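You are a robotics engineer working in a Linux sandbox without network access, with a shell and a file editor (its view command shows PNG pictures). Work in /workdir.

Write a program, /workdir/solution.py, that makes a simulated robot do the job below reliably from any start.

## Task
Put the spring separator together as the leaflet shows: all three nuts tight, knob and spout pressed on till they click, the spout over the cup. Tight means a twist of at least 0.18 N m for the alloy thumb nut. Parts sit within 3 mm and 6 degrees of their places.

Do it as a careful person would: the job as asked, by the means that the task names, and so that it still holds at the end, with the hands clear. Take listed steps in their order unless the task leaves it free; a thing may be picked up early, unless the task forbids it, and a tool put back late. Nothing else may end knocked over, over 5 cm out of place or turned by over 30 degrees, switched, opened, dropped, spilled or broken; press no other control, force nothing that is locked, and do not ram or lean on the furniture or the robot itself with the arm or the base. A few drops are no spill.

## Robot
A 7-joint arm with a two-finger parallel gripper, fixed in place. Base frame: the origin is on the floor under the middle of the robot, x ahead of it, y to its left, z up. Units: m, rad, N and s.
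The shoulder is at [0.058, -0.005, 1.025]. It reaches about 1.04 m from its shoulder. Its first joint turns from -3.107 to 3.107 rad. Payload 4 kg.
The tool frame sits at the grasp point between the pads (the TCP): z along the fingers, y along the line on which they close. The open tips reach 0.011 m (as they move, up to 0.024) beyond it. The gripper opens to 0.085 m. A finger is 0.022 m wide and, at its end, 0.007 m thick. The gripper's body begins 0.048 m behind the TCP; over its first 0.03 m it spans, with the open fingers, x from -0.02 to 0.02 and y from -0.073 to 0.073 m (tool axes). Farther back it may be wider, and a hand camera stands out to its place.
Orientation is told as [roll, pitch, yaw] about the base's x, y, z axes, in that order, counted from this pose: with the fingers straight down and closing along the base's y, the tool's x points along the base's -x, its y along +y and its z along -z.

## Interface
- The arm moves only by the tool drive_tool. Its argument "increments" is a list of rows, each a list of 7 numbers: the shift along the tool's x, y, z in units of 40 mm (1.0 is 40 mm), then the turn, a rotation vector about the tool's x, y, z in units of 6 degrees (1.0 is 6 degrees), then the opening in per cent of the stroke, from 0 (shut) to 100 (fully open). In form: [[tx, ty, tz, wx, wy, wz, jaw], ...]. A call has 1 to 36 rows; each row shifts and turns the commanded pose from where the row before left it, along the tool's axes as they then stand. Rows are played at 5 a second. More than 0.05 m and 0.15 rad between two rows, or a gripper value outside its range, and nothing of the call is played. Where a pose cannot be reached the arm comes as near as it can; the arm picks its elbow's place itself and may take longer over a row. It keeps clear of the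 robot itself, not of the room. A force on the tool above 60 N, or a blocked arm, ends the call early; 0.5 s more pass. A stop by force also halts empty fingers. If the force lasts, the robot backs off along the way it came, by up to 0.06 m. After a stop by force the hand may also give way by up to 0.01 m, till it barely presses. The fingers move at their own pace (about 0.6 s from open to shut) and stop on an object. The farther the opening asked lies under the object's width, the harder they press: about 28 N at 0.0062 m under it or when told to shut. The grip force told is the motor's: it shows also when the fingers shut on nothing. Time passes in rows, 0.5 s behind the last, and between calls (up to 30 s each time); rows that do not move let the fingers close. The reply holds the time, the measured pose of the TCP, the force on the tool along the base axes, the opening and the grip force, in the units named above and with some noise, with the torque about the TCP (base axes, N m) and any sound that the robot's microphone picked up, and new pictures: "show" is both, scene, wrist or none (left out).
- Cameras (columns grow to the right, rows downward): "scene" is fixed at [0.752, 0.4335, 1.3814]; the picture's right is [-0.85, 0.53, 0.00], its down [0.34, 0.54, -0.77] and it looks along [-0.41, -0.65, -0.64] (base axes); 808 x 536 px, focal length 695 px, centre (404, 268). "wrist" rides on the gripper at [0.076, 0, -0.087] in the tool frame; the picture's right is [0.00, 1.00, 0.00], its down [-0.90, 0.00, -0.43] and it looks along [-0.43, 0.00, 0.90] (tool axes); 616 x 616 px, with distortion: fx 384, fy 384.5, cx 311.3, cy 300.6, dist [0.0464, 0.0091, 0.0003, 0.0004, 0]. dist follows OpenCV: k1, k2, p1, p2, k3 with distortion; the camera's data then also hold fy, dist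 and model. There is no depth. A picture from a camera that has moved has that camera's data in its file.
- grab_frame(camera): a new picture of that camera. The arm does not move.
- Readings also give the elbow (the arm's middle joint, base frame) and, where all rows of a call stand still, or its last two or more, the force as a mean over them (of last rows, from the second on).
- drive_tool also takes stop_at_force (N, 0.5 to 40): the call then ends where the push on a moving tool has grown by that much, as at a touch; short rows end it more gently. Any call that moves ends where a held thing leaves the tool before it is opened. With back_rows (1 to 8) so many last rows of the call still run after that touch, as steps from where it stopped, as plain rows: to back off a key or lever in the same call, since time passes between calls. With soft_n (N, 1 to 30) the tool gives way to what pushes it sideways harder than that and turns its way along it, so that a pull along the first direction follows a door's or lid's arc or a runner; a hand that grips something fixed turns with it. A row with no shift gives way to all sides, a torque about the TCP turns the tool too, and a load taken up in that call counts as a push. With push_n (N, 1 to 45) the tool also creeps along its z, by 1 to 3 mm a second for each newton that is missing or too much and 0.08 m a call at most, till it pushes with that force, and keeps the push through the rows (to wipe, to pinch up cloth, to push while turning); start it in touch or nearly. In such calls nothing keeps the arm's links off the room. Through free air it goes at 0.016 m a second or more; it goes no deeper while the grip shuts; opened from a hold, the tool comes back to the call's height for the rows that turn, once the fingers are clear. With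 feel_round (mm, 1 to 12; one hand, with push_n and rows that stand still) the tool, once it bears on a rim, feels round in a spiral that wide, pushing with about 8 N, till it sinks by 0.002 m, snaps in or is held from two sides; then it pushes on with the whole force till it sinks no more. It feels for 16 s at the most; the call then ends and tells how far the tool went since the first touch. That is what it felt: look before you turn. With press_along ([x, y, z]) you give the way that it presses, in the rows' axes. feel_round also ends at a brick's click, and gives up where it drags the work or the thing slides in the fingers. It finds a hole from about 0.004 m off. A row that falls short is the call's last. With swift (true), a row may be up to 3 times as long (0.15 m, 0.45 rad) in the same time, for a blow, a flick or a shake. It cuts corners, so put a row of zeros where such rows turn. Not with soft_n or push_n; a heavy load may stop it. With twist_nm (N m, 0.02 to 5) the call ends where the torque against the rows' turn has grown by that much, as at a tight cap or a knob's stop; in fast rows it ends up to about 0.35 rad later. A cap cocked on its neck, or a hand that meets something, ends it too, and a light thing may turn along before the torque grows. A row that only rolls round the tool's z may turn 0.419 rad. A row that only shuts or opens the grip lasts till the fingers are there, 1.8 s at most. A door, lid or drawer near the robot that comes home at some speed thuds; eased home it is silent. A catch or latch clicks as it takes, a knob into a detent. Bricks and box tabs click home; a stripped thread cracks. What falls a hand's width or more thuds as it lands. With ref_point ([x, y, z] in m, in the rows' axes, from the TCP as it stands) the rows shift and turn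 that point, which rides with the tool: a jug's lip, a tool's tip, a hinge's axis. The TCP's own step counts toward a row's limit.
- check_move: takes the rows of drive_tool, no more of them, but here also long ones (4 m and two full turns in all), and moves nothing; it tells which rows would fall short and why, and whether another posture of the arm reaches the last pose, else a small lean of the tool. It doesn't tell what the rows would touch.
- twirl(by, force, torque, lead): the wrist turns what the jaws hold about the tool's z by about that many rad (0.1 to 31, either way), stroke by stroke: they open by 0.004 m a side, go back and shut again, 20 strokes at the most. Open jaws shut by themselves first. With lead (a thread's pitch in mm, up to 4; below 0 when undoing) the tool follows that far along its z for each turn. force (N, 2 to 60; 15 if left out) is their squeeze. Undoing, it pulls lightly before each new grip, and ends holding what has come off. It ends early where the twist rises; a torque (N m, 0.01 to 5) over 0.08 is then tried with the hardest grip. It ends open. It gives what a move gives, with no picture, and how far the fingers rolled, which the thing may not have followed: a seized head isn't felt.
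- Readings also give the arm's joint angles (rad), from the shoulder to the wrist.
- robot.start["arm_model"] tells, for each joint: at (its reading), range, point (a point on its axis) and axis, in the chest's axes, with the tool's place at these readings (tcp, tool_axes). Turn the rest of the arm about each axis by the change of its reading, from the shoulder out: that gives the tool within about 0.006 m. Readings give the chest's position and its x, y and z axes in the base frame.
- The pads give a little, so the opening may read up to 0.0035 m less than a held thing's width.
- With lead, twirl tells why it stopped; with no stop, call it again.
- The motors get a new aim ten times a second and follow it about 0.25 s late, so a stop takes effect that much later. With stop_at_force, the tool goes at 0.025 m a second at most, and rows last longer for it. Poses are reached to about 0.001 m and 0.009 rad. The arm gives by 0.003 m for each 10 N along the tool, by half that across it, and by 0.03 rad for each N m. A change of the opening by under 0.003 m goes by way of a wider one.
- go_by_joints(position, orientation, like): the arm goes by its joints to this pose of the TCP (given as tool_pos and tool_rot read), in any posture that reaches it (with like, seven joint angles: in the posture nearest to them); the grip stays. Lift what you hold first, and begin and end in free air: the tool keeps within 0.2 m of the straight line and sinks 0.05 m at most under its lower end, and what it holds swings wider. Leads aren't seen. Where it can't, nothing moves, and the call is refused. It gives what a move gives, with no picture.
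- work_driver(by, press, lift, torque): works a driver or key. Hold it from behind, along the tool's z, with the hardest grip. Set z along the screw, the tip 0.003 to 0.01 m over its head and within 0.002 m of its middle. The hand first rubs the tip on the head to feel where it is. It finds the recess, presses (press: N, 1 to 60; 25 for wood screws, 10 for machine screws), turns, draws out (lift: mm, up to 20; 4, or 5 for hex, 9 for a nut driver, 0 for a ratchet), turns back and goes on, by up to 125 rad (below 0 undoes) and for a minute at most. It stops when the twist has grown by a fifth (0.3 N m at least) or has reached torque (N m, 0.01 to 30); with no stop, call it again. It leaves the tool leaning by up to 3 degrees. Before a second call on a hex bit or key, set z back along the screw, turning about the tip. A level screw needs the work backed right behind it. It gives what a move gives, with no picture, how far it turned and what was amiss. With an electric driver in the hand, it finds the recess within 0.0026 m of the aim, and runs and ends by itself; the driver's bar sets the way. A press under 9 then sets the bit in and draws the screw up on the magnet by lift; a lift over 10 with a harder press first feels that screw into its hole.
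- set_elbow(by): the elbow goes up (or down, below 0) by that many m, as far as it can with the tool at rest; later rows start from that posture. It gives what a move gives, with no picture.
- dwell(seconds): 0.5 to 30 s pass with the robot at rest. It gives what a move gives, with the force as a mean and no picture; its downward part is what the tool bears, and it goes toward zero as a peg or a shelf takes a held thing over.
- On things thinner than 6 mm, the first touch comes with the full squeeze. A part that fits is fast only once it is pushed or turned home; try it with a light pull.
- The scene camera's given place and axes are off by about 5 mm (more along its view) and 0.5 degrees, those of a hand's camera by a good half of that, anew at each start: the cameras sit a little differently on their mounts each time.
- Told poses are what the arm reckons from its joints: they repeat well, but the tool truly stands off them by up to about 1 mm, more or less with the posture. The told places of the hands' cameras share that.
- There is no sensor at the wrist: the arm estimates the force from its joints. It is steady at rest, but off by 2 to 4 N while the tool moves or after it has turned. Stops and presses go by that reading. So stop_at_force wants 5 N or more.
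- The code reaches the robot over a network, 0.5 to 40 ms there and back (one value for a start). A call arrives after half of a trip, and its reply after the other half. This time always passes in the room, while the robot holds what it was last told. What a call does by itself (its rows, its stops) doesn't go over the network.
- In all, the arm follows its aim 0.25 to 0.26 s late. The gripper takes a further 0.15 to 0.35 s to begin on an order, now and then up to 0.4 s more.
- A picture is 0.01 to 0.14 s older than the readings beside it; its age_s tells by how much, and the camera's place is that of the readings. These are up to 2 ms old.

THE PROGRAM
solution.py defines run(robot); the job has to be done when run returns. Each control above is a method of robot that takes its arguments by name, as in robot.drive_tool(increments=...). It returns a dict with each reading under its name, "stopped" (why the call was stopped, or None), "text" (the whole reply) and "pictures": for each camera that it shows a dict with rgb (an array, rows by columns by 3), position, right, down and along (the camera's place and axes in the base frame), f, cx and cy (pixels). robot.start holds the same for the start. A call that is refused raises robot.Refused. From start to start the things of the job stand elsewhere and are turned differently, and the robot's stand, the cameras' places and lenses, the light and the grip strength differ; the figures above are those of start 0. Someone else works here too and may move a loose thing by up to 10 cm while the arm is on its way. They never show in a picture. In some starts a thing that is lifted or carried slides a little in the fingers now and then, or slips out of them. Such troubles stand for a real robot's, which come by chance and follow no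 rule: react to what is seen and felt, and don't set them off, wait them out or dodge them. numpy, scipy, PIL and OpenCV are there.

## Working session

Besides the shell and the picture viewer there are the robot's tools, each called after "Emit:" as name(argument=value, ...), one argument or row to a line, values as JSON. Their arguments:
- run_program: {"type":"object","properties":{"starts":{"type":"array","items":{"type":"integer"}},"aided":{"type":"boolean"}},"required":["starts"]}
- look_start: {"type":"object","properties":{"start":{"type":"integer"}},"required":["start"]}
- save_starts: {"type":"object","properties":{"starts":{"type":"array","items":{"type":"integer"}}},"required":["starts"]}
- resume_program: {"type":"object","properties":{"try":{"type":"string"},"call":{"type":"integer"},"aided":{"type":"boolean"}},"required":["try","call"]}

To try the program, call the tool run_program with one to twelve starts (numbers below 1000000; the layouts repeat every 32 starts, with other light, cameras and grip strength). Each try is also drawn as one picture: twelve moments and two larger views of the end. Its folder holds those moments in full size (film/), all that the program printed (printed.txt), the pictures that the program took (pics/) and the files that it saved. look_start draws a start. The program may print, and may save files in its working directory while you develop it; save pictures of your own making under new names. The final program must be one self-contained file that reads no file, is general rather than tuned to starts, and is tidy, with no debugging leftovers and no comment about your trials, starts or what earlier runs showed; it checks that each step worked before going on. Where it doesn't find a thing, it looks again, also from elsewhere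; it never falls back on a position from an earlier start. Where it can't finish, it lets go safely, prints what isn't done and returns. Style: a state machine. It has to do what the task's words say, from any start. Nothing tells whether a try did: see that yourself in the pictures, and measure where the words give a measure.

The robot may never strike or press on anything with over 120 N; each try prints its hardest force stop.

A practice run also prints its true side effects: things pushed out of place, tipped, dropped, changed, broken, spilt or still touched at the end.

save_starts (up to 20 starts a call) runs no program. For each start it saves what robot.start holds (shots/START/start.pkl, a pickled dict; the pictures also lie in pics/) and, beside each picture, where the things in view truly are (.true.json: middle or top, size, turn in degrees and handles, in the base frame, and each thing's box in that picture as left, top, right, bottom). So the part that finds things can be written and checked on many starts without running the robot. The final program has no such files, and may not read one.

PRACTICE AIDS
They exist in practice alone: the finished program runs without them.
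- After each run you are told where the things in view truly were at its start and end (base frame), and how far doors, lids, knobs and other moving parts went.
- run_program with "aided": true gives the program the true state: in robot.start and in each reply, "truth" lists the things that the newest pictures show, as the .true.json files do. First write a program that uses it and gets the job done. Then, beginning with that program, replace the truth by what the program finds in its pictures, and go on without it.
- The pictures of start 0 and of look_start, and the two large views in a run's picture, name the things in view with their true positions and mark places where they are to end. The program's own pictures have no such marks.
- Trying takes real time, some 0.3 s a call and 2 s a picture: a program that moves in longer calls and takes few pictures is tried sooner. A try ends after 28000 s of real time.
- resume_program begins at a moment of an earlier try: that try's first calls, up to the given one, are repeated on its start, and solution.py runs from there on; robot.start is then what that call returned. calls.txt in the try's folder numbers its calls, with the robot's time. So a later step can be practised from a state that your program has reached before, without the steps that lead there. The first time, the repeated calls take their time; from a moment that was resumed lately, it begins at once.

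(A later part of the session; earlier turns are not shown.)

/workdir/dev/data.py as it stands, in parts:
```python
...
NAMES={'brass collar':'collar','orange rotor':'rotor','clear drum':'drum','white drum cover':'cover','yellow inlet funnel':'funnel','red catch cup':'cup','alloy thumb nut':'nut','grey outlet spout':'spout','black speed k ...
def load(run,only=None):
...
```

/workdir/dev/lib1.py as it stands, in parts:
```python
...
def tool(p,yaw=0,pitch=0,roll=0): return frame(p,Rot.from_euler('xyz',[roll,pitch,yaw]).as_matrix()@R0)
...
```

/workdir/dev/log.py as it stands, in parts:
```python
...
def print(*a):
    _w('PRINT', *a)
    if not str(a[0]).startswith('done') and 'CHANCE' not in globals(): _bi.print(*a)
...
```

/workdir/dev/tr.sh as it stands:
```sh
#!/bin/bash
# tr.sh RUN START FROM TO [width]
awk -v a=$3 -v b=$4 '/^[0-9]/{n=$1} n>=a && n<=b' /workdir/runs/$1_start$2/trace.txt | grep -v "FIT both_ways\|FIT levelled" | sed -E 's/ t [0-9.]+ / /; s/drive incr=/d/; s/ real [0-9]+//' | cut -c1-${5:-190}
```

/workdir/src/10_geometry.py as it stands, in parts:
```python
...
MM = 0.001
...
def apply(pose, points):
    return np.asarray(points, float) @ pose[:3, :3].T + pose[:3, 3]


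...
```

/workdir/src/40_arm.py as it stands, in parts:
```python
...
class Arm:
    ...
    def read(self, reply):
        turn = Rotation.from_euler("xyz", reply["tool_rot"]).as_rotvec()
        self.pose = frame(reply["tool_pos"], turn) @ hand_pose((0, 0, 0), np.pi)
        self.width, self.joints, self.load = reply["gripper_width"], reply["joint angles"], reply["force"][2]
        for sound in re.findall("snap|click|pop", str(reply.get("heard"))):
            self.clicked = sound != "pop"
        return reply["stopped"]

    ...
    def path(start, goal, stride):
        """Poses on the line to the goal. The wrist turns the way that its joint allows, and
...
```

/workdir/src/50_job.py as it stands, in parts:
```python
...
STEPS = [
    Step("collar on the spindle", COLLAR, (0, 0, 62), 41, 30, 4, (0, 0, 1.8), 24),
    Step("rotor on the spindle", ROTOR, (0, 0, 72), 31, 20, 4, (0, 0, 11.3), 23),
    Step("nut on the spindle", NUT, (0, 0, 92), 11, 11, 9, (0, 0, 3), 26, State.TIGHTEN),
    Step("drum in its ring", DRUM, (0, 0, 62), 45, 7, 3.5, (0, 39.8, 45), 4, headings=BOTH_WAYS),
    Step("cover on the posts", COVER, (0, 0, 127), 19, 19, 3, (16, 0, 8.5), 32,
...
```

View /workdir/runs/022_start88/film.png

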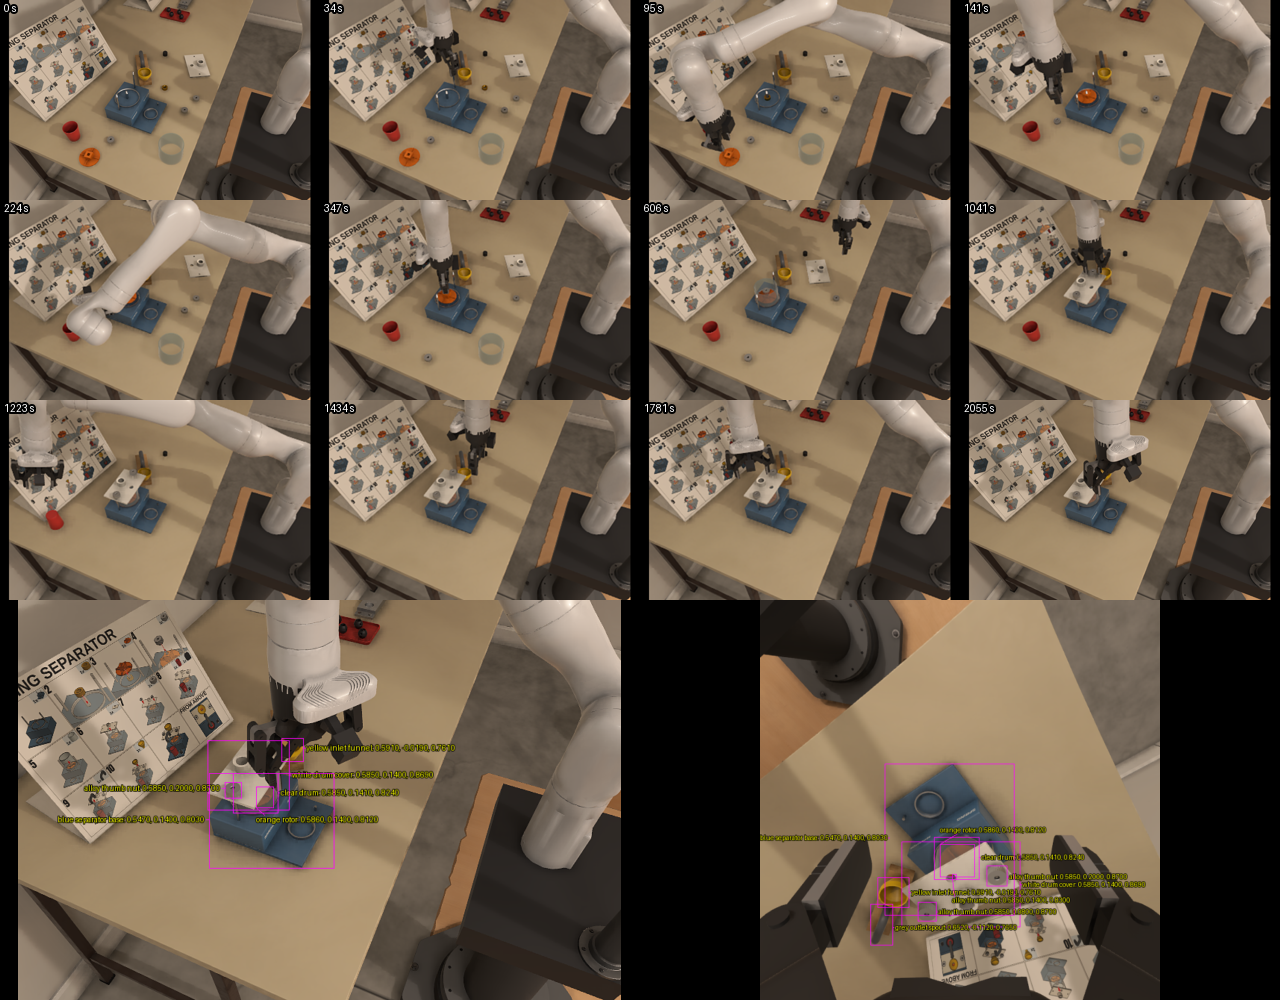

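```bash
cd /workdir && dev/tr.sh 022 88 385 418 215; python - <<'EOF'
import pickle
L=pickle.load(open('/workdir/runs/022_start88/views.pkl','rb'))
for i,l in enumerate(L):
    if l['n']>410:
        for t in l['truth'] or []:
            if 'cup' in t['name']: print(i,l['n'],t['centre'],t['tilt'])
EOF
```

```text
385 d19 [0.7876, 0.3075, 0.9564] [0.005, 0.789, -2.615] F [-0.6, -1.2, -2.2] w 0.0631 0 q [0.3, -0.2, -0.1, 0.2]   
386 d5 [0.7872, 0.3081, 0.8255] [0.004, 0.789, -2.615] F [-1.5, -0.8, -1.5] w 0.0631 0 q [0.2, -0.2, -0.0, 0.3]   
== grasp cup in its ring call 386
387 d2 [0.7872, 0.3083, 0.8256] [0.005, 0.789, -2.615] F [-1.6, -0.8, -1.3] w 0.0631 0 q [0.2, -0.2, -0.0, 0.3]   
388 d3 [0.7866, 0.308, 0.7956] [0.003, 0.787, -2.614] F [-1.8, -1.6, 0.0] w 0.0631 0 q [0.2, -0.2, -0.0, 0.3]   
389 d9 stop=6 [0.7872, 0.3082, 0.7561] [0.005, 0.789, -2.614] F [2.5, 0.4, -0.9] w 0.0631 0 q [0.2, -0.2, -0.0, 0.3]   
390 d2 [0.7872, 0.3081, 0.7559] [0.003, 0.789, -2.614] F [2.4, 0.6, -0.6] w 0.0496 39 q [0.2, -0.2, -0.0, 0.3]   
391 d5 [0.7865, 0.3077, 0.7858] [0.003, 0.789, -2.614] F [1.1, 0.8, -3.5] w 0.0496 40 q [0.2, -0.2, -0.0, 0.3] <[12.   0.7  4.7] tilt 180>  
== set_down cup in its ring call 391
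392 d7 [0.7868, 0.3078, 0.9745] [0.005, 0.789, -2.614] F [1.4, 0.1, -1.8] w 0.0496 40 q [0.3, -0.2, -0.0, 0.2] <[12.   0.6  4.2] tilt 180>  
393 d24 [0.6373, 0.3526, 0.974] [0.004, -0.787, 2.087] F [4.3, -0.6, -2.8] w 0.0496 40 q [0.2, -0.2, -0.6, -1.4] <[11.6 -0.1  4. ] tilt 90>  
394 d7 [0.637, 0.3523, 0.7914] [0.004, -0.787, 2.089] F [4.1, -1.5, -2.5] w 0.0496 40 q [0.2, -0.2, -0.6, -1.2] <[11.4  0.4  4.7] tilt 90>  
395 d13 stop=6 [0.6374, 0.3528, 0.767] [0.002, -0.789, 2.089] F [-0.7, 2.4, 4.0] w 0.0496 40 q [0.2, -0.2, -0.6, -1.1] <[11.7  0.1  3.9] tilt 90>  
396 d2 [0.6373, 0.3524, 0.7651] [0.002, -0.789, 2.089] F [-1.4, 1.6, 1.4] w 0.0636 0 q [0.2, -0.2, -0.6, -1.1] <[12.4 -4.6  4.7] tilt 85>  
397 d5 [0.637, 0.3524, 0.7959] [0.002, -0.789, 2.089] F [-1.3, 2.0, -2.5] w 0.0636 0 q [0.2, -0.2, -0.6, -1.2]   
== locate cup in its ring call 397
== examine cup in its ring call 397
398 d6 [0.6374, 0.3516, 0.9537] [0.002, -0.789, 2.089] F [-2.7, 1.3, -0.6] w 0.0852 0 q [0.2, -0.2, -0.6, -1.4]   
399 d10 [0.6447, 0.3397, 0.953] [0.004, -0.003, 1.766] F [-1.3, 3.1, 1.2] w 0.0852 0 q [0.6, 0.2, -0.2, -1.8]   
400 d4 [0.6451, 0.3395, 0.8498] [0.004, -0.003, 1.766] F [-1.1, 1.5, 1.3] w 0.0852 0 q [0.6, 0.2, -0.2, -1.8]   
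401 LOOK 75 [0.644, 0.35, 0.753] yaw 11.0 tilt 85 z [0.719, 0.788] in tool [-10.2  -1.3  96.8]
402 d16 [0.6448, 0.3393, 0.8497] [0.0, -0.003, -2.619] F [-2.8, 2.6, 1.1] w 0.0852 0 q [0.5, -0.1, 0.1, -0.0]   
403 LOOK 76 [0.644, 0.35, 0.753] yaw 11.0 tilt 85 z [0.719, 0.788] in tool [ 4.9 -9.7 96.7]
404 d16 [0.6446, 0.3394, 0.8495] [0.002, 0.002, -0.712] F [-1.8, 1.2, 0.4] w 0.0852 0 q [0.4, -0.4, 0.4, 1.7]   
405 LOOK 77 [0.644, 0.35, 0.753] yaw 11.0 tilt 85 z [0.719, 0.788] in tool [ 7.2  7.4 96.5]
   FALLEN 14s [649 342 752] t85 q0.86 | [646 347 755] t89 q0.43 | [648 343 765] t111 q0.38
406 d5 [0.6448, 0.3396, 0.9597] [0.002, 0.002, -0.714] F [-0.4, 2.1, -1.9] w 0.0631 0 q [0.4, -0.4, 0.4, 1.8]   
407 d14 [0.5892, 0.4193, 0.9599] [0.344, -0.724, -1.332] F [-2.0, 1.9, 0.8] w 0.0631 0 q [1.0, -0.0, 0.8, 1.0]   
408 d6 [0.5888, 0.4199, 0.8172] [0.347, -0.733, -1.334] F [0.2, 2.1, 2.5] w 0.0631 0 q [1.0, -0.0, 0.8, 0.8]   
== grasp cup in its ring call 408
409 d2 [0.5887, 0.4199, 0.818] [0.347, -0.731, -1.333] F [0.3, 2.5, 2.1] w 0.0631 0 q [1.0, -0.0, 0.8, 0.8]   
410 d3 [0.6026, 0.4038, 0.7962] [0.347, -0.731, -1.333] F [-0.7, 4.8, 2.2] w 0.0631 0 q [1.0, 0.0, 0.8, 0.8]   
411 d1 [0.6034, 0.4041, 0.7973] [0.347, -0.731, -1.333] F [-1.7, 4.1, 1.6] w 0.0631 0 q [1.0, 0.0, 0.8, 0.8]   
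412 d8 stop=6 [0.6225, 0.3826, 0.7686] [0.347, -0.731, -1.333] F [0.4, 0.0, 0.8] w 0.0631 0 q [0.9, 0.0, 0.8, 0.7]   
413 d2 [0.6231, 0.3827, 0.7688] [0.354, -0.731, -1.339] F [1.7, -0.9, 0.3] w 0.0512 40 q [0.9, 0.0, 0.8, 0.7]   
414 d5 [0.6228, 0.3829, 0.7988] [0.354, -0.731, -1.339] F [1.0, -0.3, -1.2] w 0.0512 39 q [0.9, 0.0, 0.8, 0.8] <[-17.1   0.5  39.1] tilt 85>  
== set_down cup in its ring call 414
415 d7 [0.6229, 0.3826, 1.0083] [0.353, -0.717, -1.332] F [1.5, -1.9, -1.1] w 0.0 31 q [0.9, 0.0, 0.8, 1.1] <[1172.9  -44.9  279.7] tilt 93> stopped in row 7: the held thing left the tool {'heard': 'thud'}
PRINT set_down: the part slipped out of the fingers
== recover cup in its ring call 415
416 d2 [0.6228, 0.3826, 1.0074] [0.351, -0.717, -1.332] F [1.0, -1.7, 0.1] w 0.0636 0 q [0.9, 0.0, 0.8, 1.1] <[1460.6   10.6   38.6] tilt 85>  
417 d5 [0.6085, 0.3984, 1.0289] [0.353, -0.717, -1.332] F [2.6, -2.6, -0.5] w 0.0636 0 q [1.0, 0.0, 0.8, 1.1]   
== survey cup in its ring call 417
418 d23 [0.3751, 0.2502, 1.0697] [-0.19, 0.229, 3.119] F [0.4, -2.4, -0.8] w 0.0852 0 q [0.8, 0.1, -0.0, -0.7]   
78 419 [-0.002, 1.279, 0.023] 85
79 421 [-0.002, 1.279, 0.023] 85
80 423 [-0.002, 1.279, 0.023] 85
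81 425 [-0.002, 1.279, 0.023] 85
82 427 [-0.002, 1.279, 0.023] 85
83 429 [-0.002, 1.279, 0.023] 85
84 431 [-0.002, 1.279, 0.023] 85
85 433 [-0.002, 1.279, 0.023] 85
86 436 [-0.002, 1.279, 0.023] 85
87 438 [-0.002, 1.279, 0.023] 85
88 440 [-0.002, 1.279, 0.023] 85
89 444 [-0.002, 1.279, 0.023] 85
90 446 [-0.002, 1.279, 0.023] 85
91 448 [-0.002, 1.279, 0.023] 85
92 452 [-0.002, 1.279, 0.023] 85
93 454 [-0.002, 1.279, 0.023] 85
94 456 [-0.002, 1.279, 0.023] 85
95 460 [-0.002, 1.279, 0.023] 85
96 462 [-0.002, 1.279, 0.023] 85
97 464 [-0.002, 1.279, 0.023] 85
98 468 [-0.002, 1.279, 0.023] 85
99 470 [-0.002, 1.279, 0.023] 85
100 472 [-0.002, 1.279, 0.023] 85
101 476 [-0.002, 1.279, 0.023] 85
102 478 [-0.002, 1.279, 0.023] 85
103 480 [-0.002, 1.279, 0.023] 85
104 484 [-0.002, 1.279, 0.023] 85
105 486 [-0.002, 1.279, 0.023] 85
106 488 [-0.002, 1.279, 0.023] 85
107 492 [-0.002, 1.279, 0.023] 85
108 494 [-0.002, 1.279, 0.023] 85
109 496 [-0.002, 1.279, 0.023] 85
110 500 [-0.002, 1.279, 0.023] 85
111 502 [-0.002, 1.279, 0.023] 85
112 504 [-0.002, 1.279, 0.023] 85
113 508 [-0.002, 1.279, 0.023] 85
114 510 [-0.002, 1.279, 0.023] 85
115 512 [-0.002, 1.279, 0.023] 85
116 516 [-0.002, 1.279, 0.023] 85
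117 518 [-0.002, 1.279, 0.023] 85
118 520 [-0.002, 1.279, 0.023] 85
119 524 [-0.002, 1.279, 0.023] 85
120 526 [-0.002, 1.279, 0.023] 85
121 528 [-0.002, 1.279, 0.023] 85
122 533 [-0.002, 1.279, 0.023] 85
123 537 [-0.002, 1.279, 0.023] 85
124 539 [-0.002, 1.279, 0.023] 85
125 541 [-0.002, 1.279, 0.023] 85
126 546 [-0.002, 1.279, 0.023] 85
127 548 [-0.002, 1.279, 0.023] 85
128 550 [-0.002, 1.279, 0.023] 85
129 552 [-0.002, 1.279, 0.023] 85
130 555 [-0.002, 1.279, 0.023] 85
131 557 [-0.002, 1.279, 0.023] 85
132 559 [-0.002, 1.279, 0.023] 85
133 563 [-0.002, 1.279, 0.023] 85
134 565 [-0.002, 1.279, 0.023] 85
135 567 [-0.002, 1.279, 0.023] 85
136 571 [-0.002, 1.279, 0.023] 85
137 573 [-0.002, 1.279, 0.023] 85
138 575 [-0.002, 1.279, 0.023] 85
139 579 [-0.002, 1.279, 0.023] 85
140 581 [-0.002, 1.279, 0.023] 85
141 583 [-0.002, 1.279, 0.023] 85
142 587 [-0.002, 1.279, 0.023] 85
143 589 [-0.002, 1.279, 0.023] 85
144 591 [-0.002, 1.279, 0.023] 85
145 595 [-0.002, 1.279, 0.023] 85
146 597 [-0.002, 1.279, 0.023] 85
147 599 [-0.002, 1.279, 0.023] 85
148 603 [-0.002, 1.279, 0.023] 85
149 605 [-0.002, 1.279, 0.023] 85
150 607 [-0.002, 1.279, 0.023] 85
151 613 [-0.002, 1.279, 0.023] 85
152 615 [-0.002, 1.279, 0.023] 85
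153 617 [-0.002, 1.279, 0.023] 85
154 621 [-0.002, 1.279, 0.023] 85
155 623 [-0.002, 1.279, 0.023] 85
156 625 [-0.002, 1.279, 0.023] 85
157 629 [-0.002, 1.279, 0.023] 85
158 631 [-0.002, 1.279, 0.023] 85
159 633 [-0.002, 1.279, 0.023] 85
160 637 [-0.002, 1.279, 0.023] 85
161 639 [-0.002, 1.279, 0.023] 85
162 641 [-0.002, 1.279, 0.023] 85
163 645 [-0.002, 1.279, 0.023] 85
164 647 [-0.002, 1.279, 0.023] 85
165 649 [-0.002, 1.279, 0.023] 85
166 654 [-0.002, 1.279, 0.023] 85
167 656 [-0.002, 1.279, 0.023] 85
168 658 [-0.002, 1.279, 0.023] 85
169 660 [-0.002, 1.279, 0.023] 85
170 665 [-0.002, 1.279, 0.023] 85
171 667 [-0.002, 1.279, 0.023] 85
172 669 [-0.002, 1.279, 0.023] 85
173 671 [-0.002, 1.279, 0.023] 85
174 674 [-0.002, 1.279, 0.023] 85
175 676 [-0.002, 1.279, 0.023] 85
176 678 [-0.002, 1.279, 0.023] 85
177 682 [-0.002, 1.279, 0.023] 85
178 684 [-0.002, 1.279, 0.023] 85
179 686 [-0.002, 1.279, 0.023] 85
180 690 [-0.002, 1.279, 0.023] 85
181 692 [-0.002, 1.279, 0.023] 85
182 694 [-0.002, 1.279, 0.023] 85
183 698 [-0.002, 1.279, 0.023] 85
184 700 [-0.002, 1.279, 0.023] 85
185 702 [-0.002, 1.279, 0.023] 85
186 706 [-0.002, 1.279, 0.023] 85
187 708 [-0.002, 1.279, 0.023] 85
188 710 [-0.002, 1.279, 0.023] 85
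189 714 [-0.002, 1.279, 0.023] 85
190 716 [-0.002, 1.279, 0.023] 85
191 718 [-0.002, 1.279, 0.023] 85
192 722 [-0.002, 1.279, 0.023] 85
193 724 [-0.002, 1.279, 0.023] 85
194 726 [-0.002, 1.279, 0.023] 85
195 730 [-0.002, 1.279, 0.023] 85
196 732 [-0.002, 1.279, 0.023] 85
197 734 [-0.002, 1.279, 0.023] 85
198 738 [-0.002, 1.279, 0.023] 85
199 740 [-0.002, 1.279, 0.023] 85
200 742 [-0.002, 1.279, 0.023] 85
201 746 [-0.002, 1.279, 0.023] 85
202 748 [-0.002, 1.279, 0.023] 85
203 750 [-0.002, 1.279, 0.023] 85
204 754 [-0.002, 1.279, 0.023] 85
205 756 [-0.002, 1.279, 0.023] 85
206 758 [-0.002, 1.279, 0.023] 85
207 762 [-0.002, 1.279, 0.023] 85
208 764 [-0.002, 1.279, 0.023] 85
209 766 [-0.002, 1.279, 0.023] 85
```

```bash
cd /workdir && grep -n "PRINT" runs/022_start67/trace.txt | grep -v done; n=$(grep "== carry cup" runs/022_start67/trace.txt | head -1 | awk '{print $NF}'); dev/tr.sh 022 67 $((n-2)) $((n+18)) 200;  n=$(grep "== carry funnel" runs/022_start79/trace.txt | head -1 | awk '{print $NF}'); dev/tr.sh 022 79 $((n-2)) $((n+22)) 200
```

```text
361:PRINT inspect: the cup is not on its seat
393:PRINT locate: the cup is not to be seen
595:PRINT The separator is put together.
228 LOOK 39 [0.77, 0.43, 0.761] yaw -129.0 tilt 0 z [0.73, 0.792] in tool [-7.3 -0.2 41.1]
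   FIT grasp cup q 0.79 d(tool) [-0.14  0.03 -0.05] deg [0. 0. 0.]
229 d2 [0.7634, 0.4262, 0.8023] [0.002, 0.362, -2.62] F [1.5, -0.1, 1.8] w 0.0512 43 q [0.5, -0.1, 0.1, -0.1]   
230 d5 [0.763, 0.4261, 0.8317] [0.002, 0.362, -2.62] F [0.5, 1.6, -2.1] w 0.0512 43 q [0.5, -0.1, 0.1, -0.0] <[-7.4  0.9 40.7] tilt 0>  
== carry cup in its ring call 230
231 d7 [0.7627, 0.4268, 1.0083] [0.003, 0.47, -2.62] F [1.2, -0.3, -1.9] w 0.0512 43 q [0.5, -0.1, 0.1, -0.0] <[-8.   0.5 41.1] tilt 6>  
232 d10 [0.532, 0.2378, 1.0084] [0.005, 0.363, -2.624] F [3.0, 2.5, 0.1] w 0.0512 43 q [0.4, -0.1, 0.0, 0.0] <[-7.5  0.5 41.4] tilt 0>  
233 d6 [0.5321, 0.2377, 0.8367] [0.005, 0.363, -2.624] F [-0.5, 1.0, -1.2] w 0.0512 43 q [0.4, -0.1, 0.1, -0.0] <[-7.7  0.3 41.7] tilt 0>  
234 LOOK 40 [0.539, 0.241, 0.795] yaw -129.0 tilt 0 z [0.764, 0.827] in tool [-7.7  0.3 41.7]
   FIT follow_part cup q 0.77 d(tool) [-0.26  0.04 -0.39] deg [-0.   -0.27 -0.  ]
   SLID [-20.93   0.05 -12.12] [ -0.   -24.48  -0.  ]
235 d5 [0.527, 0.2346, 0.8274] [0.005, 0.787, -2.619] F [2.0, 0.6, 0.9] w 0.0512 42 q [0.4, -0.0, 0.1, 0.0] <[-7.5  0.4 41.2] tilt 24>  
== insert cup in its ring call 235
236 d2 stop=6 [0.5273, 0.2345, 0.8218] [0.005, 0.786, -2.618] F [0.1, 0.3, -1.0] w 0.0512 43 q [0.4, -0.0, 0.1, 0.0] <[-7.9  0.2 41.3] tilt 24>  
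237 d1 [0.5278, 0.2337, 0.8203] [0.005, 0.786, -2.62] F [0.1, 0.1, -2.1] w 0.0512 43 q [0.4, -0.0, 0.1, 0.0] <[-7.3  0.6 41.2] tilt 24>  
238 d1 [0.5273, 0.2334, 0.821] [0.005, 0.794, -2.609] F [-0.1, -1.2, -1.4] w 0.0512 42 q [0.4, -0.0, 0.1, 0.0] <[-7.6  0.3 40.8] tilt 25>  
239 d1 [0.5285, 0.2339, 0.8211] [0.005, 0.794, -2.62] F [-0.6, -0.3, -1.8] w 0.0512 43 q [0.4, -0.0, 0.1, 0.0] <[-7.   0.  41.5] tilt 25>  
240 d1 [0.5278, 0.2352, 0.8221] [0.005, 0.785, -2.618] F [-0.5, -0.4, -2.9] w 0.0512 42 q [0.4, -0.0, 0.1, 0.0] <[-6.9  0.2 41.3] tilt 24>  
241 d1 [0.5275, 0.234, 0.821] [-0.002, 0.791, -2.616] F [-0.2, -0.4, -2.2] w 0.0512 43 q [0.4, -0.0, 0.1, 0.0] <[-7.5 -0.  40.8] tilt 25>  
242 d1 [0.5278, 0.2338, 0.8212] [-0.002, 0.791, -2.618] F [0.2, -0.5, -2.6] w 0.0512 43 q [0.4, -0.0, 0.1, 0.0] <[-7.1  0.1 41.4] tilt 25>  
243 d6 stop=6 [0.5282, 0.2334, 0.8154] [-0.002, 0.791, -2.618] F [-1.4, -0.2, 2.9] w 0.0512 42 q [0.4, -0.0, 0.1, 0.0] <[-7.7  0.4 41.1] tilt 25> stopped in row 5: TOUCH 
244 LOOK 41 [0.549, 0.245, 0.781] yaw -127.0 tilt 25 z [0.739, 0.823] in tool [-7.7  0.4 41.1]
   FIT follow_part cup q 0.98 d(tool) [0.52 0.01 0.5 ] deg [-0.   0.7 -0. ]
   FIT is_seen_at cup q 0.52 d(tool) [-0.08  0.02 -0.08] deg [ 0. -0. -0.]
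245 d6 push=8 feel=2 [0.5278, 0.2325, 0.8143] [0.007, 0.798, -2.583] F [-0.4, 1.0, 8.4] w 0.0507 42 q [0.4, -0.0, 0.1, 0.0] <[-11.6   0.8  38.7] tilt 16>  {'the tool went since the first touch': [-0.0
246 d2 [0.5271, 0.2329, 0.8144] [0.007, 0.793, -2.597] F [0.4, 1.3, 5.3] w 0.0507 42 q [0.4, -0.0, 0.1, 0.0] <[-11.2   1.2  39.1] tilt 16>  
247 d2 [0.5266, 0.2322, 0.8143] [0.005, 0.787, -2.599] F [0.3, 1.0, 2.4] w 0.0507 42 q [0.4, -0.0, 0.1, 0.0] <[-11.3   1.3  38.7] tilt 15>  
248 d3 stop=6 [0.5257, 0.2322, 0.8139] [0.009, 0.79, -2.595] F [-0.2, 0.3, -0.8] w 0.0507 42 q [0.4, -0.0, 0.1, 0.0] <[-11.9   1.1  39. ] tilt 15> stopped in row 3: TOUCH 
   OVER SEAT 2.8 False
== release cup in its ring call 248
318 LOOK 51 [0.776, 0.003, 0.761] yaw 89.0 tilt 0 z [0.736, 0.786] in tool [ 0.7 -1.3 33.7]
   FIT grasp funnel q 1.00 d(tool) [ 0.48 -0.08  0.  ] deg [0. 0. 0.]
319 d2 [0.7761, 0.0014, 0.7945] [0.002, -0.002, 3.14] F [-1.6, 0.6, 1.7] w 0.056 27 q [-0.0, -0.1, 0.1, -0.0]   
320 d5 [0.7752, 0.0016, 0.8241] [0.002, 0.0, 3.14] F [0.7, -0.7, 0.1] w 0.056 28 q [-0.0, -0.1, 0.1, -0.0] <[ 0.8 -0.5 33.1] tilt 1>  
== carry funnel in the cover call 320
321 d6 [0.7756, 0.0008, 0.9893] [-0.006, 0.118, 3.14] F [1.3, -0.6, -0.9] w 0.056 28 q [-0.0, -0.1, 0.1, -0.0] <[ 0.4 -0.  33.6] tilt 7>  
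322 d7 [0.7018, 0.1896, 0.9891] [-0.004, -0.004, -2.882] F [1.2, -1.9, -0.6] w 0.056 27 q [0.3, -0.1, 0.1, -0.0] <[ 1.4  0.1 33.1] tilt 0>  
323 d3 [0.7015, 0.1891, 0.9545] [-0.002, -0.004, -2.882] F [-1.4, 0.3, -0.1] w 0.056 27 q [0.3, -0.1, 0.1, -0.0] <[ 0.6  0.3 32.5] tilt 0>  
324 LOOK 52 [0.702, 0.189, 0.922] yaw 104.0 tilt 0 z [0.896, 0.947] in tool [ 0.6  0.3 32.5]
   FIT follow_part funnel q 0.52 d(tool) [-0.02  0.39  0.72] deg [-0.   -0.03 -0.  ]
   SLID [-1.43  0.53  1.08] [-0.   -1.87 -0.  ]
325 d2 [0.7011, 0.1891, 0.95] [0.004, 0.033, -2.88] F [0.4, 0.5, -0.3] w 0.056 28 q [0.3, -0.1, 0.1, -0.1] <[ 1.  -0.5 33. ] tilt 2>  
== insert funnel in the cover call 325
326 d2 stop=6 [0.7004, 0.1891, 0.9425] [0.004, 0.033, -2.88] F [-0.8, 1.0, 0.9] w 0.056 28 q [0.3, -0.1, 0.1, -0.1] <[ 0.7 -0.6 33.5] tilt 2>  
327 d1 [0.7006, 0.1903, 0.9422] [0.004, 0.032, -2.88] F [0.3, -0.6, 2.3] w 0.056 28 q [0.3, -0.1, 0.1, -0.1] <[ 1.4 -0.2 33.3] tilt 2>  
328 d10 stop=6 [0.701, 0.1907, 0.939] [0.004, 0.032, -2.88] F [-0.8, -0.6, -0.9] w 0.056 27 q [0.3, -0.1, 0.1, -0.1] <[ 1.   0.1 33. ] tilt 2> stopped in row 5: TOUCH 
329 LOOK 53 [0.703, 0.191, 0.906] yaw 104.0 tilt 2 z [0.88, 0.932] in tool [ 1.   0.1 33. ]
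   FIT follow_part funnel q 0.93 d(tool) [ 0.04 -0.02 -0.03] deg [-0.    0.04 -0.  ]
   FIT is_seen_at funnel q 0.36 d(tool) [-0.32 -0.06 -0.01] deg [ 0.  0. -0.]
330 d6 push=8 feel=2 [0.7011, 0.1903, 0.9386] [0.0, 0.033, -2.853] F [-0.9, 0.0, 7.1] w 0.056 28 q [0.3, -0.1, 0.1, -0.0] <[ 1.9  0.2 33.7] tilt 5>  {'the tool went since the first touch': [0.0001, -0
331 d2 [0.7008, 0.1905, 0.9386] [0.002, 0.033, -2.869] F [0.0, -2.5, 1.9] w 0.056 28 q [0.3, -0.1, 0.1, -0.0] <[ 1.2  0.  32.7] tilt 5>  
332 d8 stop=6 [0.7005, 0.1904, 0.9385] [0.0, 0.037, -2.87] F [0.0, 1.5, 0.6] w 0.056 28 q [0.3, -0.1, 0.1, -0.0] <[ 1.4  0.1 32.6] tilt 5> stopped in row 4: TOUCH 
333 LOOK 54 [0.703, 0.191, 0.906] yaw 105.0 tilt 5 z [0.878, 0.933] in tool [ 1.4  0.1 32.6]
   FIT follow_part funnel q 0.96 d(tool) [ 2.82 -0.07 -0.47] deg [-0.    3.19 -0.  ]
   FIT is_seen_at funnel q 0.58 d(tool) [ 0.8  -0.09  0.03] deg [ 0.  0. -0.]
   OVER SEAT 13.9 False
== release funnel in the cover call 333
334 d2 [0.6994, 0.19, 0.9384] [0.001, 0.028, -2.869] F [-0.5, -0.4, 0.7] w 0.0668 0 q [0.3, -0.1, 0.1, -0.0]   
335 d5 [0.6995, 0.1901, 0.9678] [0.001, 0.028, -2.869] F [0.8, 2.5, -0.1] w 0.0668 0 q [0.3, -0.1, 0.1, -0.0]   
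== inspect funnel in the cover call 335
336 d2 [0.7008, 0.1902, 0.9935] [0.003, -0.004, -2.894] F [0.0, 1.0, 1.1] w 0.0668 0 q [0.3, -0.1, 0.1, -0.1]   
337 LOOK 55 [0.693, 0.187, 0.897] yaw 104.0 tilt 24 z [0.862, 0.933] in tool [-8.   0.9 96.5]
   FIT is_seen_at funnel q 0.23 d(tool) [-1.48  0.9   0.01] deg [-0.  0. -0.]
338 d8 [0.7002, 0.1902, 1.0421] [0.036, 0.04, -2.094] F [-1.6, 0.0, -0.9] w 0.0668 0 q [0.3, -0.1, 0.1, 0.7]   
339 d2 [0.6999, 0.1904, 1.0428] [0.037, 0.042, -2.096] F [-3.0, 0.8, -1.0] w 0.0668 0 q [0.3, -0.1, 0.1, 0.7]   
340 LOOK 56 [0.693, 0.187, 0.897] yaw 104.0 tilt 24 z [0.862, 0.933] in tool [-12.5  -9.6 145.1]
   FIT is_seen_at funnel q 0.45 d(tool) [-1.53 -1.41 -0.12] deg [ 0.  0. -0.]
PRINT inspect: the funnel is not on its seat
== recover funnel in the cover call 340
341 d2 [0.6999, 0.1904, 1.0427] [0.036, 0.04, -2.096] F [-2.4, 0.6, -0.1] w 0.0668 0 q [0.3, -0.1, 0.1, 0.7]   
342 d5 [0.7009, 0.1902, 1.0733] [0.063, 0.071, -2.094] F [0.1, 1.7, 0.8] w 0.0668 0 q [0.3, -0.1, 0.1, 0.7]   
== survey funnel in the cover call 342
```

```bash
cd /workdir/dev && cat data.py slips.py; ls ../runs | cut -c1-3 | uniq -c | tr '\n' ' '; grep -c SLID ../runs/0{1,2}*/trace.txt | grep -v ":0" | wc -l
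```

```text
import glob,pickle,re,os,sys,time
_src=''.join(open(f).read() for f in sorted(glob.glob('/workdir/src/*.py')))
exec(compile(_src,'ALL','exec')); open('/workdir/ALL','w').write(_src)
np.set_printoptions(precision=4,suppress=True,linewidth=200)
NAMES={'brass collar':'collar','orange rotor':'rotor','clear drum':'drum','white drum cover':'cover','yellow inlet funnel':'funnel','red catch cup':'cup','alloy thumb nut':'nut','grey outlet spout':'spout','black speed knob':'knob','funnel and spout holder':'holder','spring separator leaflet':'leaflet','blue separator base':'base'}
def load(run,only=None):
    L=pickle.load(open(run+'/views.pkl','rb')); fs=sorted(glob.glob(run+'/pics/*_wrist.png'),key=lambda f:int(os.path.basename(f).split('_')[0]))[1:]
    vs=[]; tint=L[-1].get('tint')
    if tint is None:
        B=base_of([dict(t,name='base') for l in L for t in l['truth'] if 'base' in t['name']]); v=View(dict(L[0]['pic'],rgb=cv2.imread(fs[0])[...,::-1]),L[0]['tool']@L[-1]['mount'])
        tint=(np.median(sample(v.colours,v.project(apply(B,BASE.around[:,:3]))),0)+v.table)[:2]
    for i,(l,f) in enumerate(zip(L,fs)):
        if only is not None and not only(i,l): continue
        pic=dict(l['pic'],rgb=cv2.imread(f)[...,::-1]); v=View(pic,l['tool']@(L[-1]['mount'] if i<9 else l['mount']),tint).without(finger_blocks(l['width'])+HAND_BLOCKS[:1],l['tool']); v.tool=l['tool']; v.tag=l['tag']; v.truth=l['truth']; v.file=f; v.i=i; v.log=l; vs.append(v)
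    return vs
def things(vs):
    T={}
    for v in vs:
        for t in v.truth or []:
            if t['name'] in NAMES: T[t['name'],tuple(np.round(t['centre'][:2],3))]=dict(t,name=NAMES[t['name']])
    return list(T.values())
def base_of(T):
    t=[t for t in T if t['name']=='base'][0]; return flat(*t['centre'][:2],TABLE,np.radians(t['yaw']+90))@flat(0.0375)
RUNS=sorted(glob.glob('/workdir/runs/010_*'))
def sheet(ims,cols,out='/workdir/dev/a.png'):
    ims=[np.clip(i,0,255).astype(np.uint8) for i in ims]; ims=[np.dstack([i]*3) if i.ndim==2 else i for i in ims]
    while len(ims)%cols: ims.append(np.zeros_like(ims[0]))
    cv2.imwrite(out,np.vstack([np.hstack(ims[i:i+cols]) for i in range(0,len(ims),cols)])[...,::-1])
def crop(v,centre,half,size=200,marks=(),label=''):
    c=v.project(np.array(centre)); h=half*384/((np.array(centre)-v.eye)@v.camera[:3,2]); s=size/(2*h)
    M=np.array([[s,0,size/2-s*c[0]],[0,s,size/2-s*c[1]]]); im=np.ascontiguousarray(np.clip(cv2.warpAffine(v.rgb,M,(size,size),flags=cv2.INTER_CUBIC),0,255).astype(np.uint8))
    for px,col in marks:
        for p in px@M[:,:2].T+M[:,2]:
            if 0<=p[0]<size-1 and 0<=p[1]<size-1: cv2.circle(im,(int(p[0]*16),int(p[1]*16)),14,col,-1,cv2.LINE_AA,4)
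    if label: cv2.putText(im,label,(2,11),0,0.38,(255,255,0),1)
    return im
import sys,re,glob,numpy as np
for f in sorted(glob.glob(f'/workdir/runs/{sys.argv[1]}_start*/trace.txt'),key=lambda p:int(p.split('start')[1].split('/')[0])):
    st='';last=None;out=[];t0=0
    for l in open(f):
        if l.startswith('=='):
            st=l.split()[1:3]
            if st[0] in('grasp','release','recover','screw'): last=None
        if 'SLID' in l: out.append(f'{st} {l.strip()}')
        m=re.search(r'^(\d+) drive.* t (\S+) \[\S+ \S+ (\S+)\].* w (\S+) .*<\[([^\]]*)\] tilt (\d+)>',l)
        if m and st[0] in('grasp','carry','insert','set_down'):
            p=np.array(m[5].split(),float); t=int(m[6])
            if last is None: t0=float(m[2])
            elif (np.abs(p-last[0]).max()>2 or abs(t-last[1])>1) and not ('right' in lab and len(sys.argv)>2): out.append(f"{st[0]}-{st[1]} call {m[1]} dt {float(m[2])-t0:.0f} z {m[3]} w {m[4]} d {(p-last[0]).round(1)} tilt {last[1]}>{t}{' feel' if 'feel=' in l else ''}{' touch' if 'TOUCH' in l else ''}")
            last=(p,t)
        if l.startswith('=='): lab=l
    print(f.split('/')[3],*out[:8],sep='\n   ')
      1 002       1 004       1 005       1 006       1 007       1 008       2 009       8 010       3 011      12 012      12 013       8 014       8 015      10 016       2 017       2 018      10 019       8 020      10 021      12 022 34
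```

```bash
cd /workdir/dev && cat > t21.py <<'EOF'
exec(open('data.py').read())
from types import SimpleNamespace as NS
CZ={'collar':(0,0,5),'rotor':(0,0,10),'nut':(0,0,7.5),'drum':(0,0,32.5),'cover':(0,0,12),'cup':(0,0,31),'knob':(0,0,9),'spout':(-35.5,0,34.5),'funnel':(0,0,31)}
def cases():
    out=[]
    for run in sorted(glob.glob('/workdir/runs/0*')):
        if int(run.split('/')[-1][:3])<12 or not os.path.exists(run+'/views.pkl'): continue
        try: vs=load(run,lambda i,l: l['tag'] in('carry','insert') and l.get('held') is not None and l['truth'])
        except Exception as e: print(run,e); continue
        for v in vs:
            l=v.log; k=l['step']
            P=v.tool@l['held']
            ts=[t for t in v.truth if NAMES.get(t['name']) in CZ]
            if not ts: continue
            cand=[(norm(np.array(t['centre'])-apply(P,np.array(CZ[NAMES[t['name']]])*MM)),t) for t in ts if abs([s for s in STEPS if s.thing.name==NAMES[t['name']]][0].width-l['width']*1000)<3]
            if not cand: continue
            d,t=min(cand,key=lambda c:c[0])
            if d>0.025: continue
            out.append((run.split('/')[-1],v.i,v.file,l,t))
    return out
C=cases(); pickle.dump(C,open('held.pkl','wb')); 
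from collections import Counter
print(len(C),Counter(NAMES[c[4]['name']] for c in C))
EOF
time python t21.py
```

```text
870 Counter({'nut': 400, 'cover': 89, 'drum': 73, 'rotor': 58, 'collar': 57, 'cup': 54, 'knob': 50, 'spout': 45, 'funnel': 44})
real	0m33.450s
user	0m27.117s
sys	0m1.308s
```

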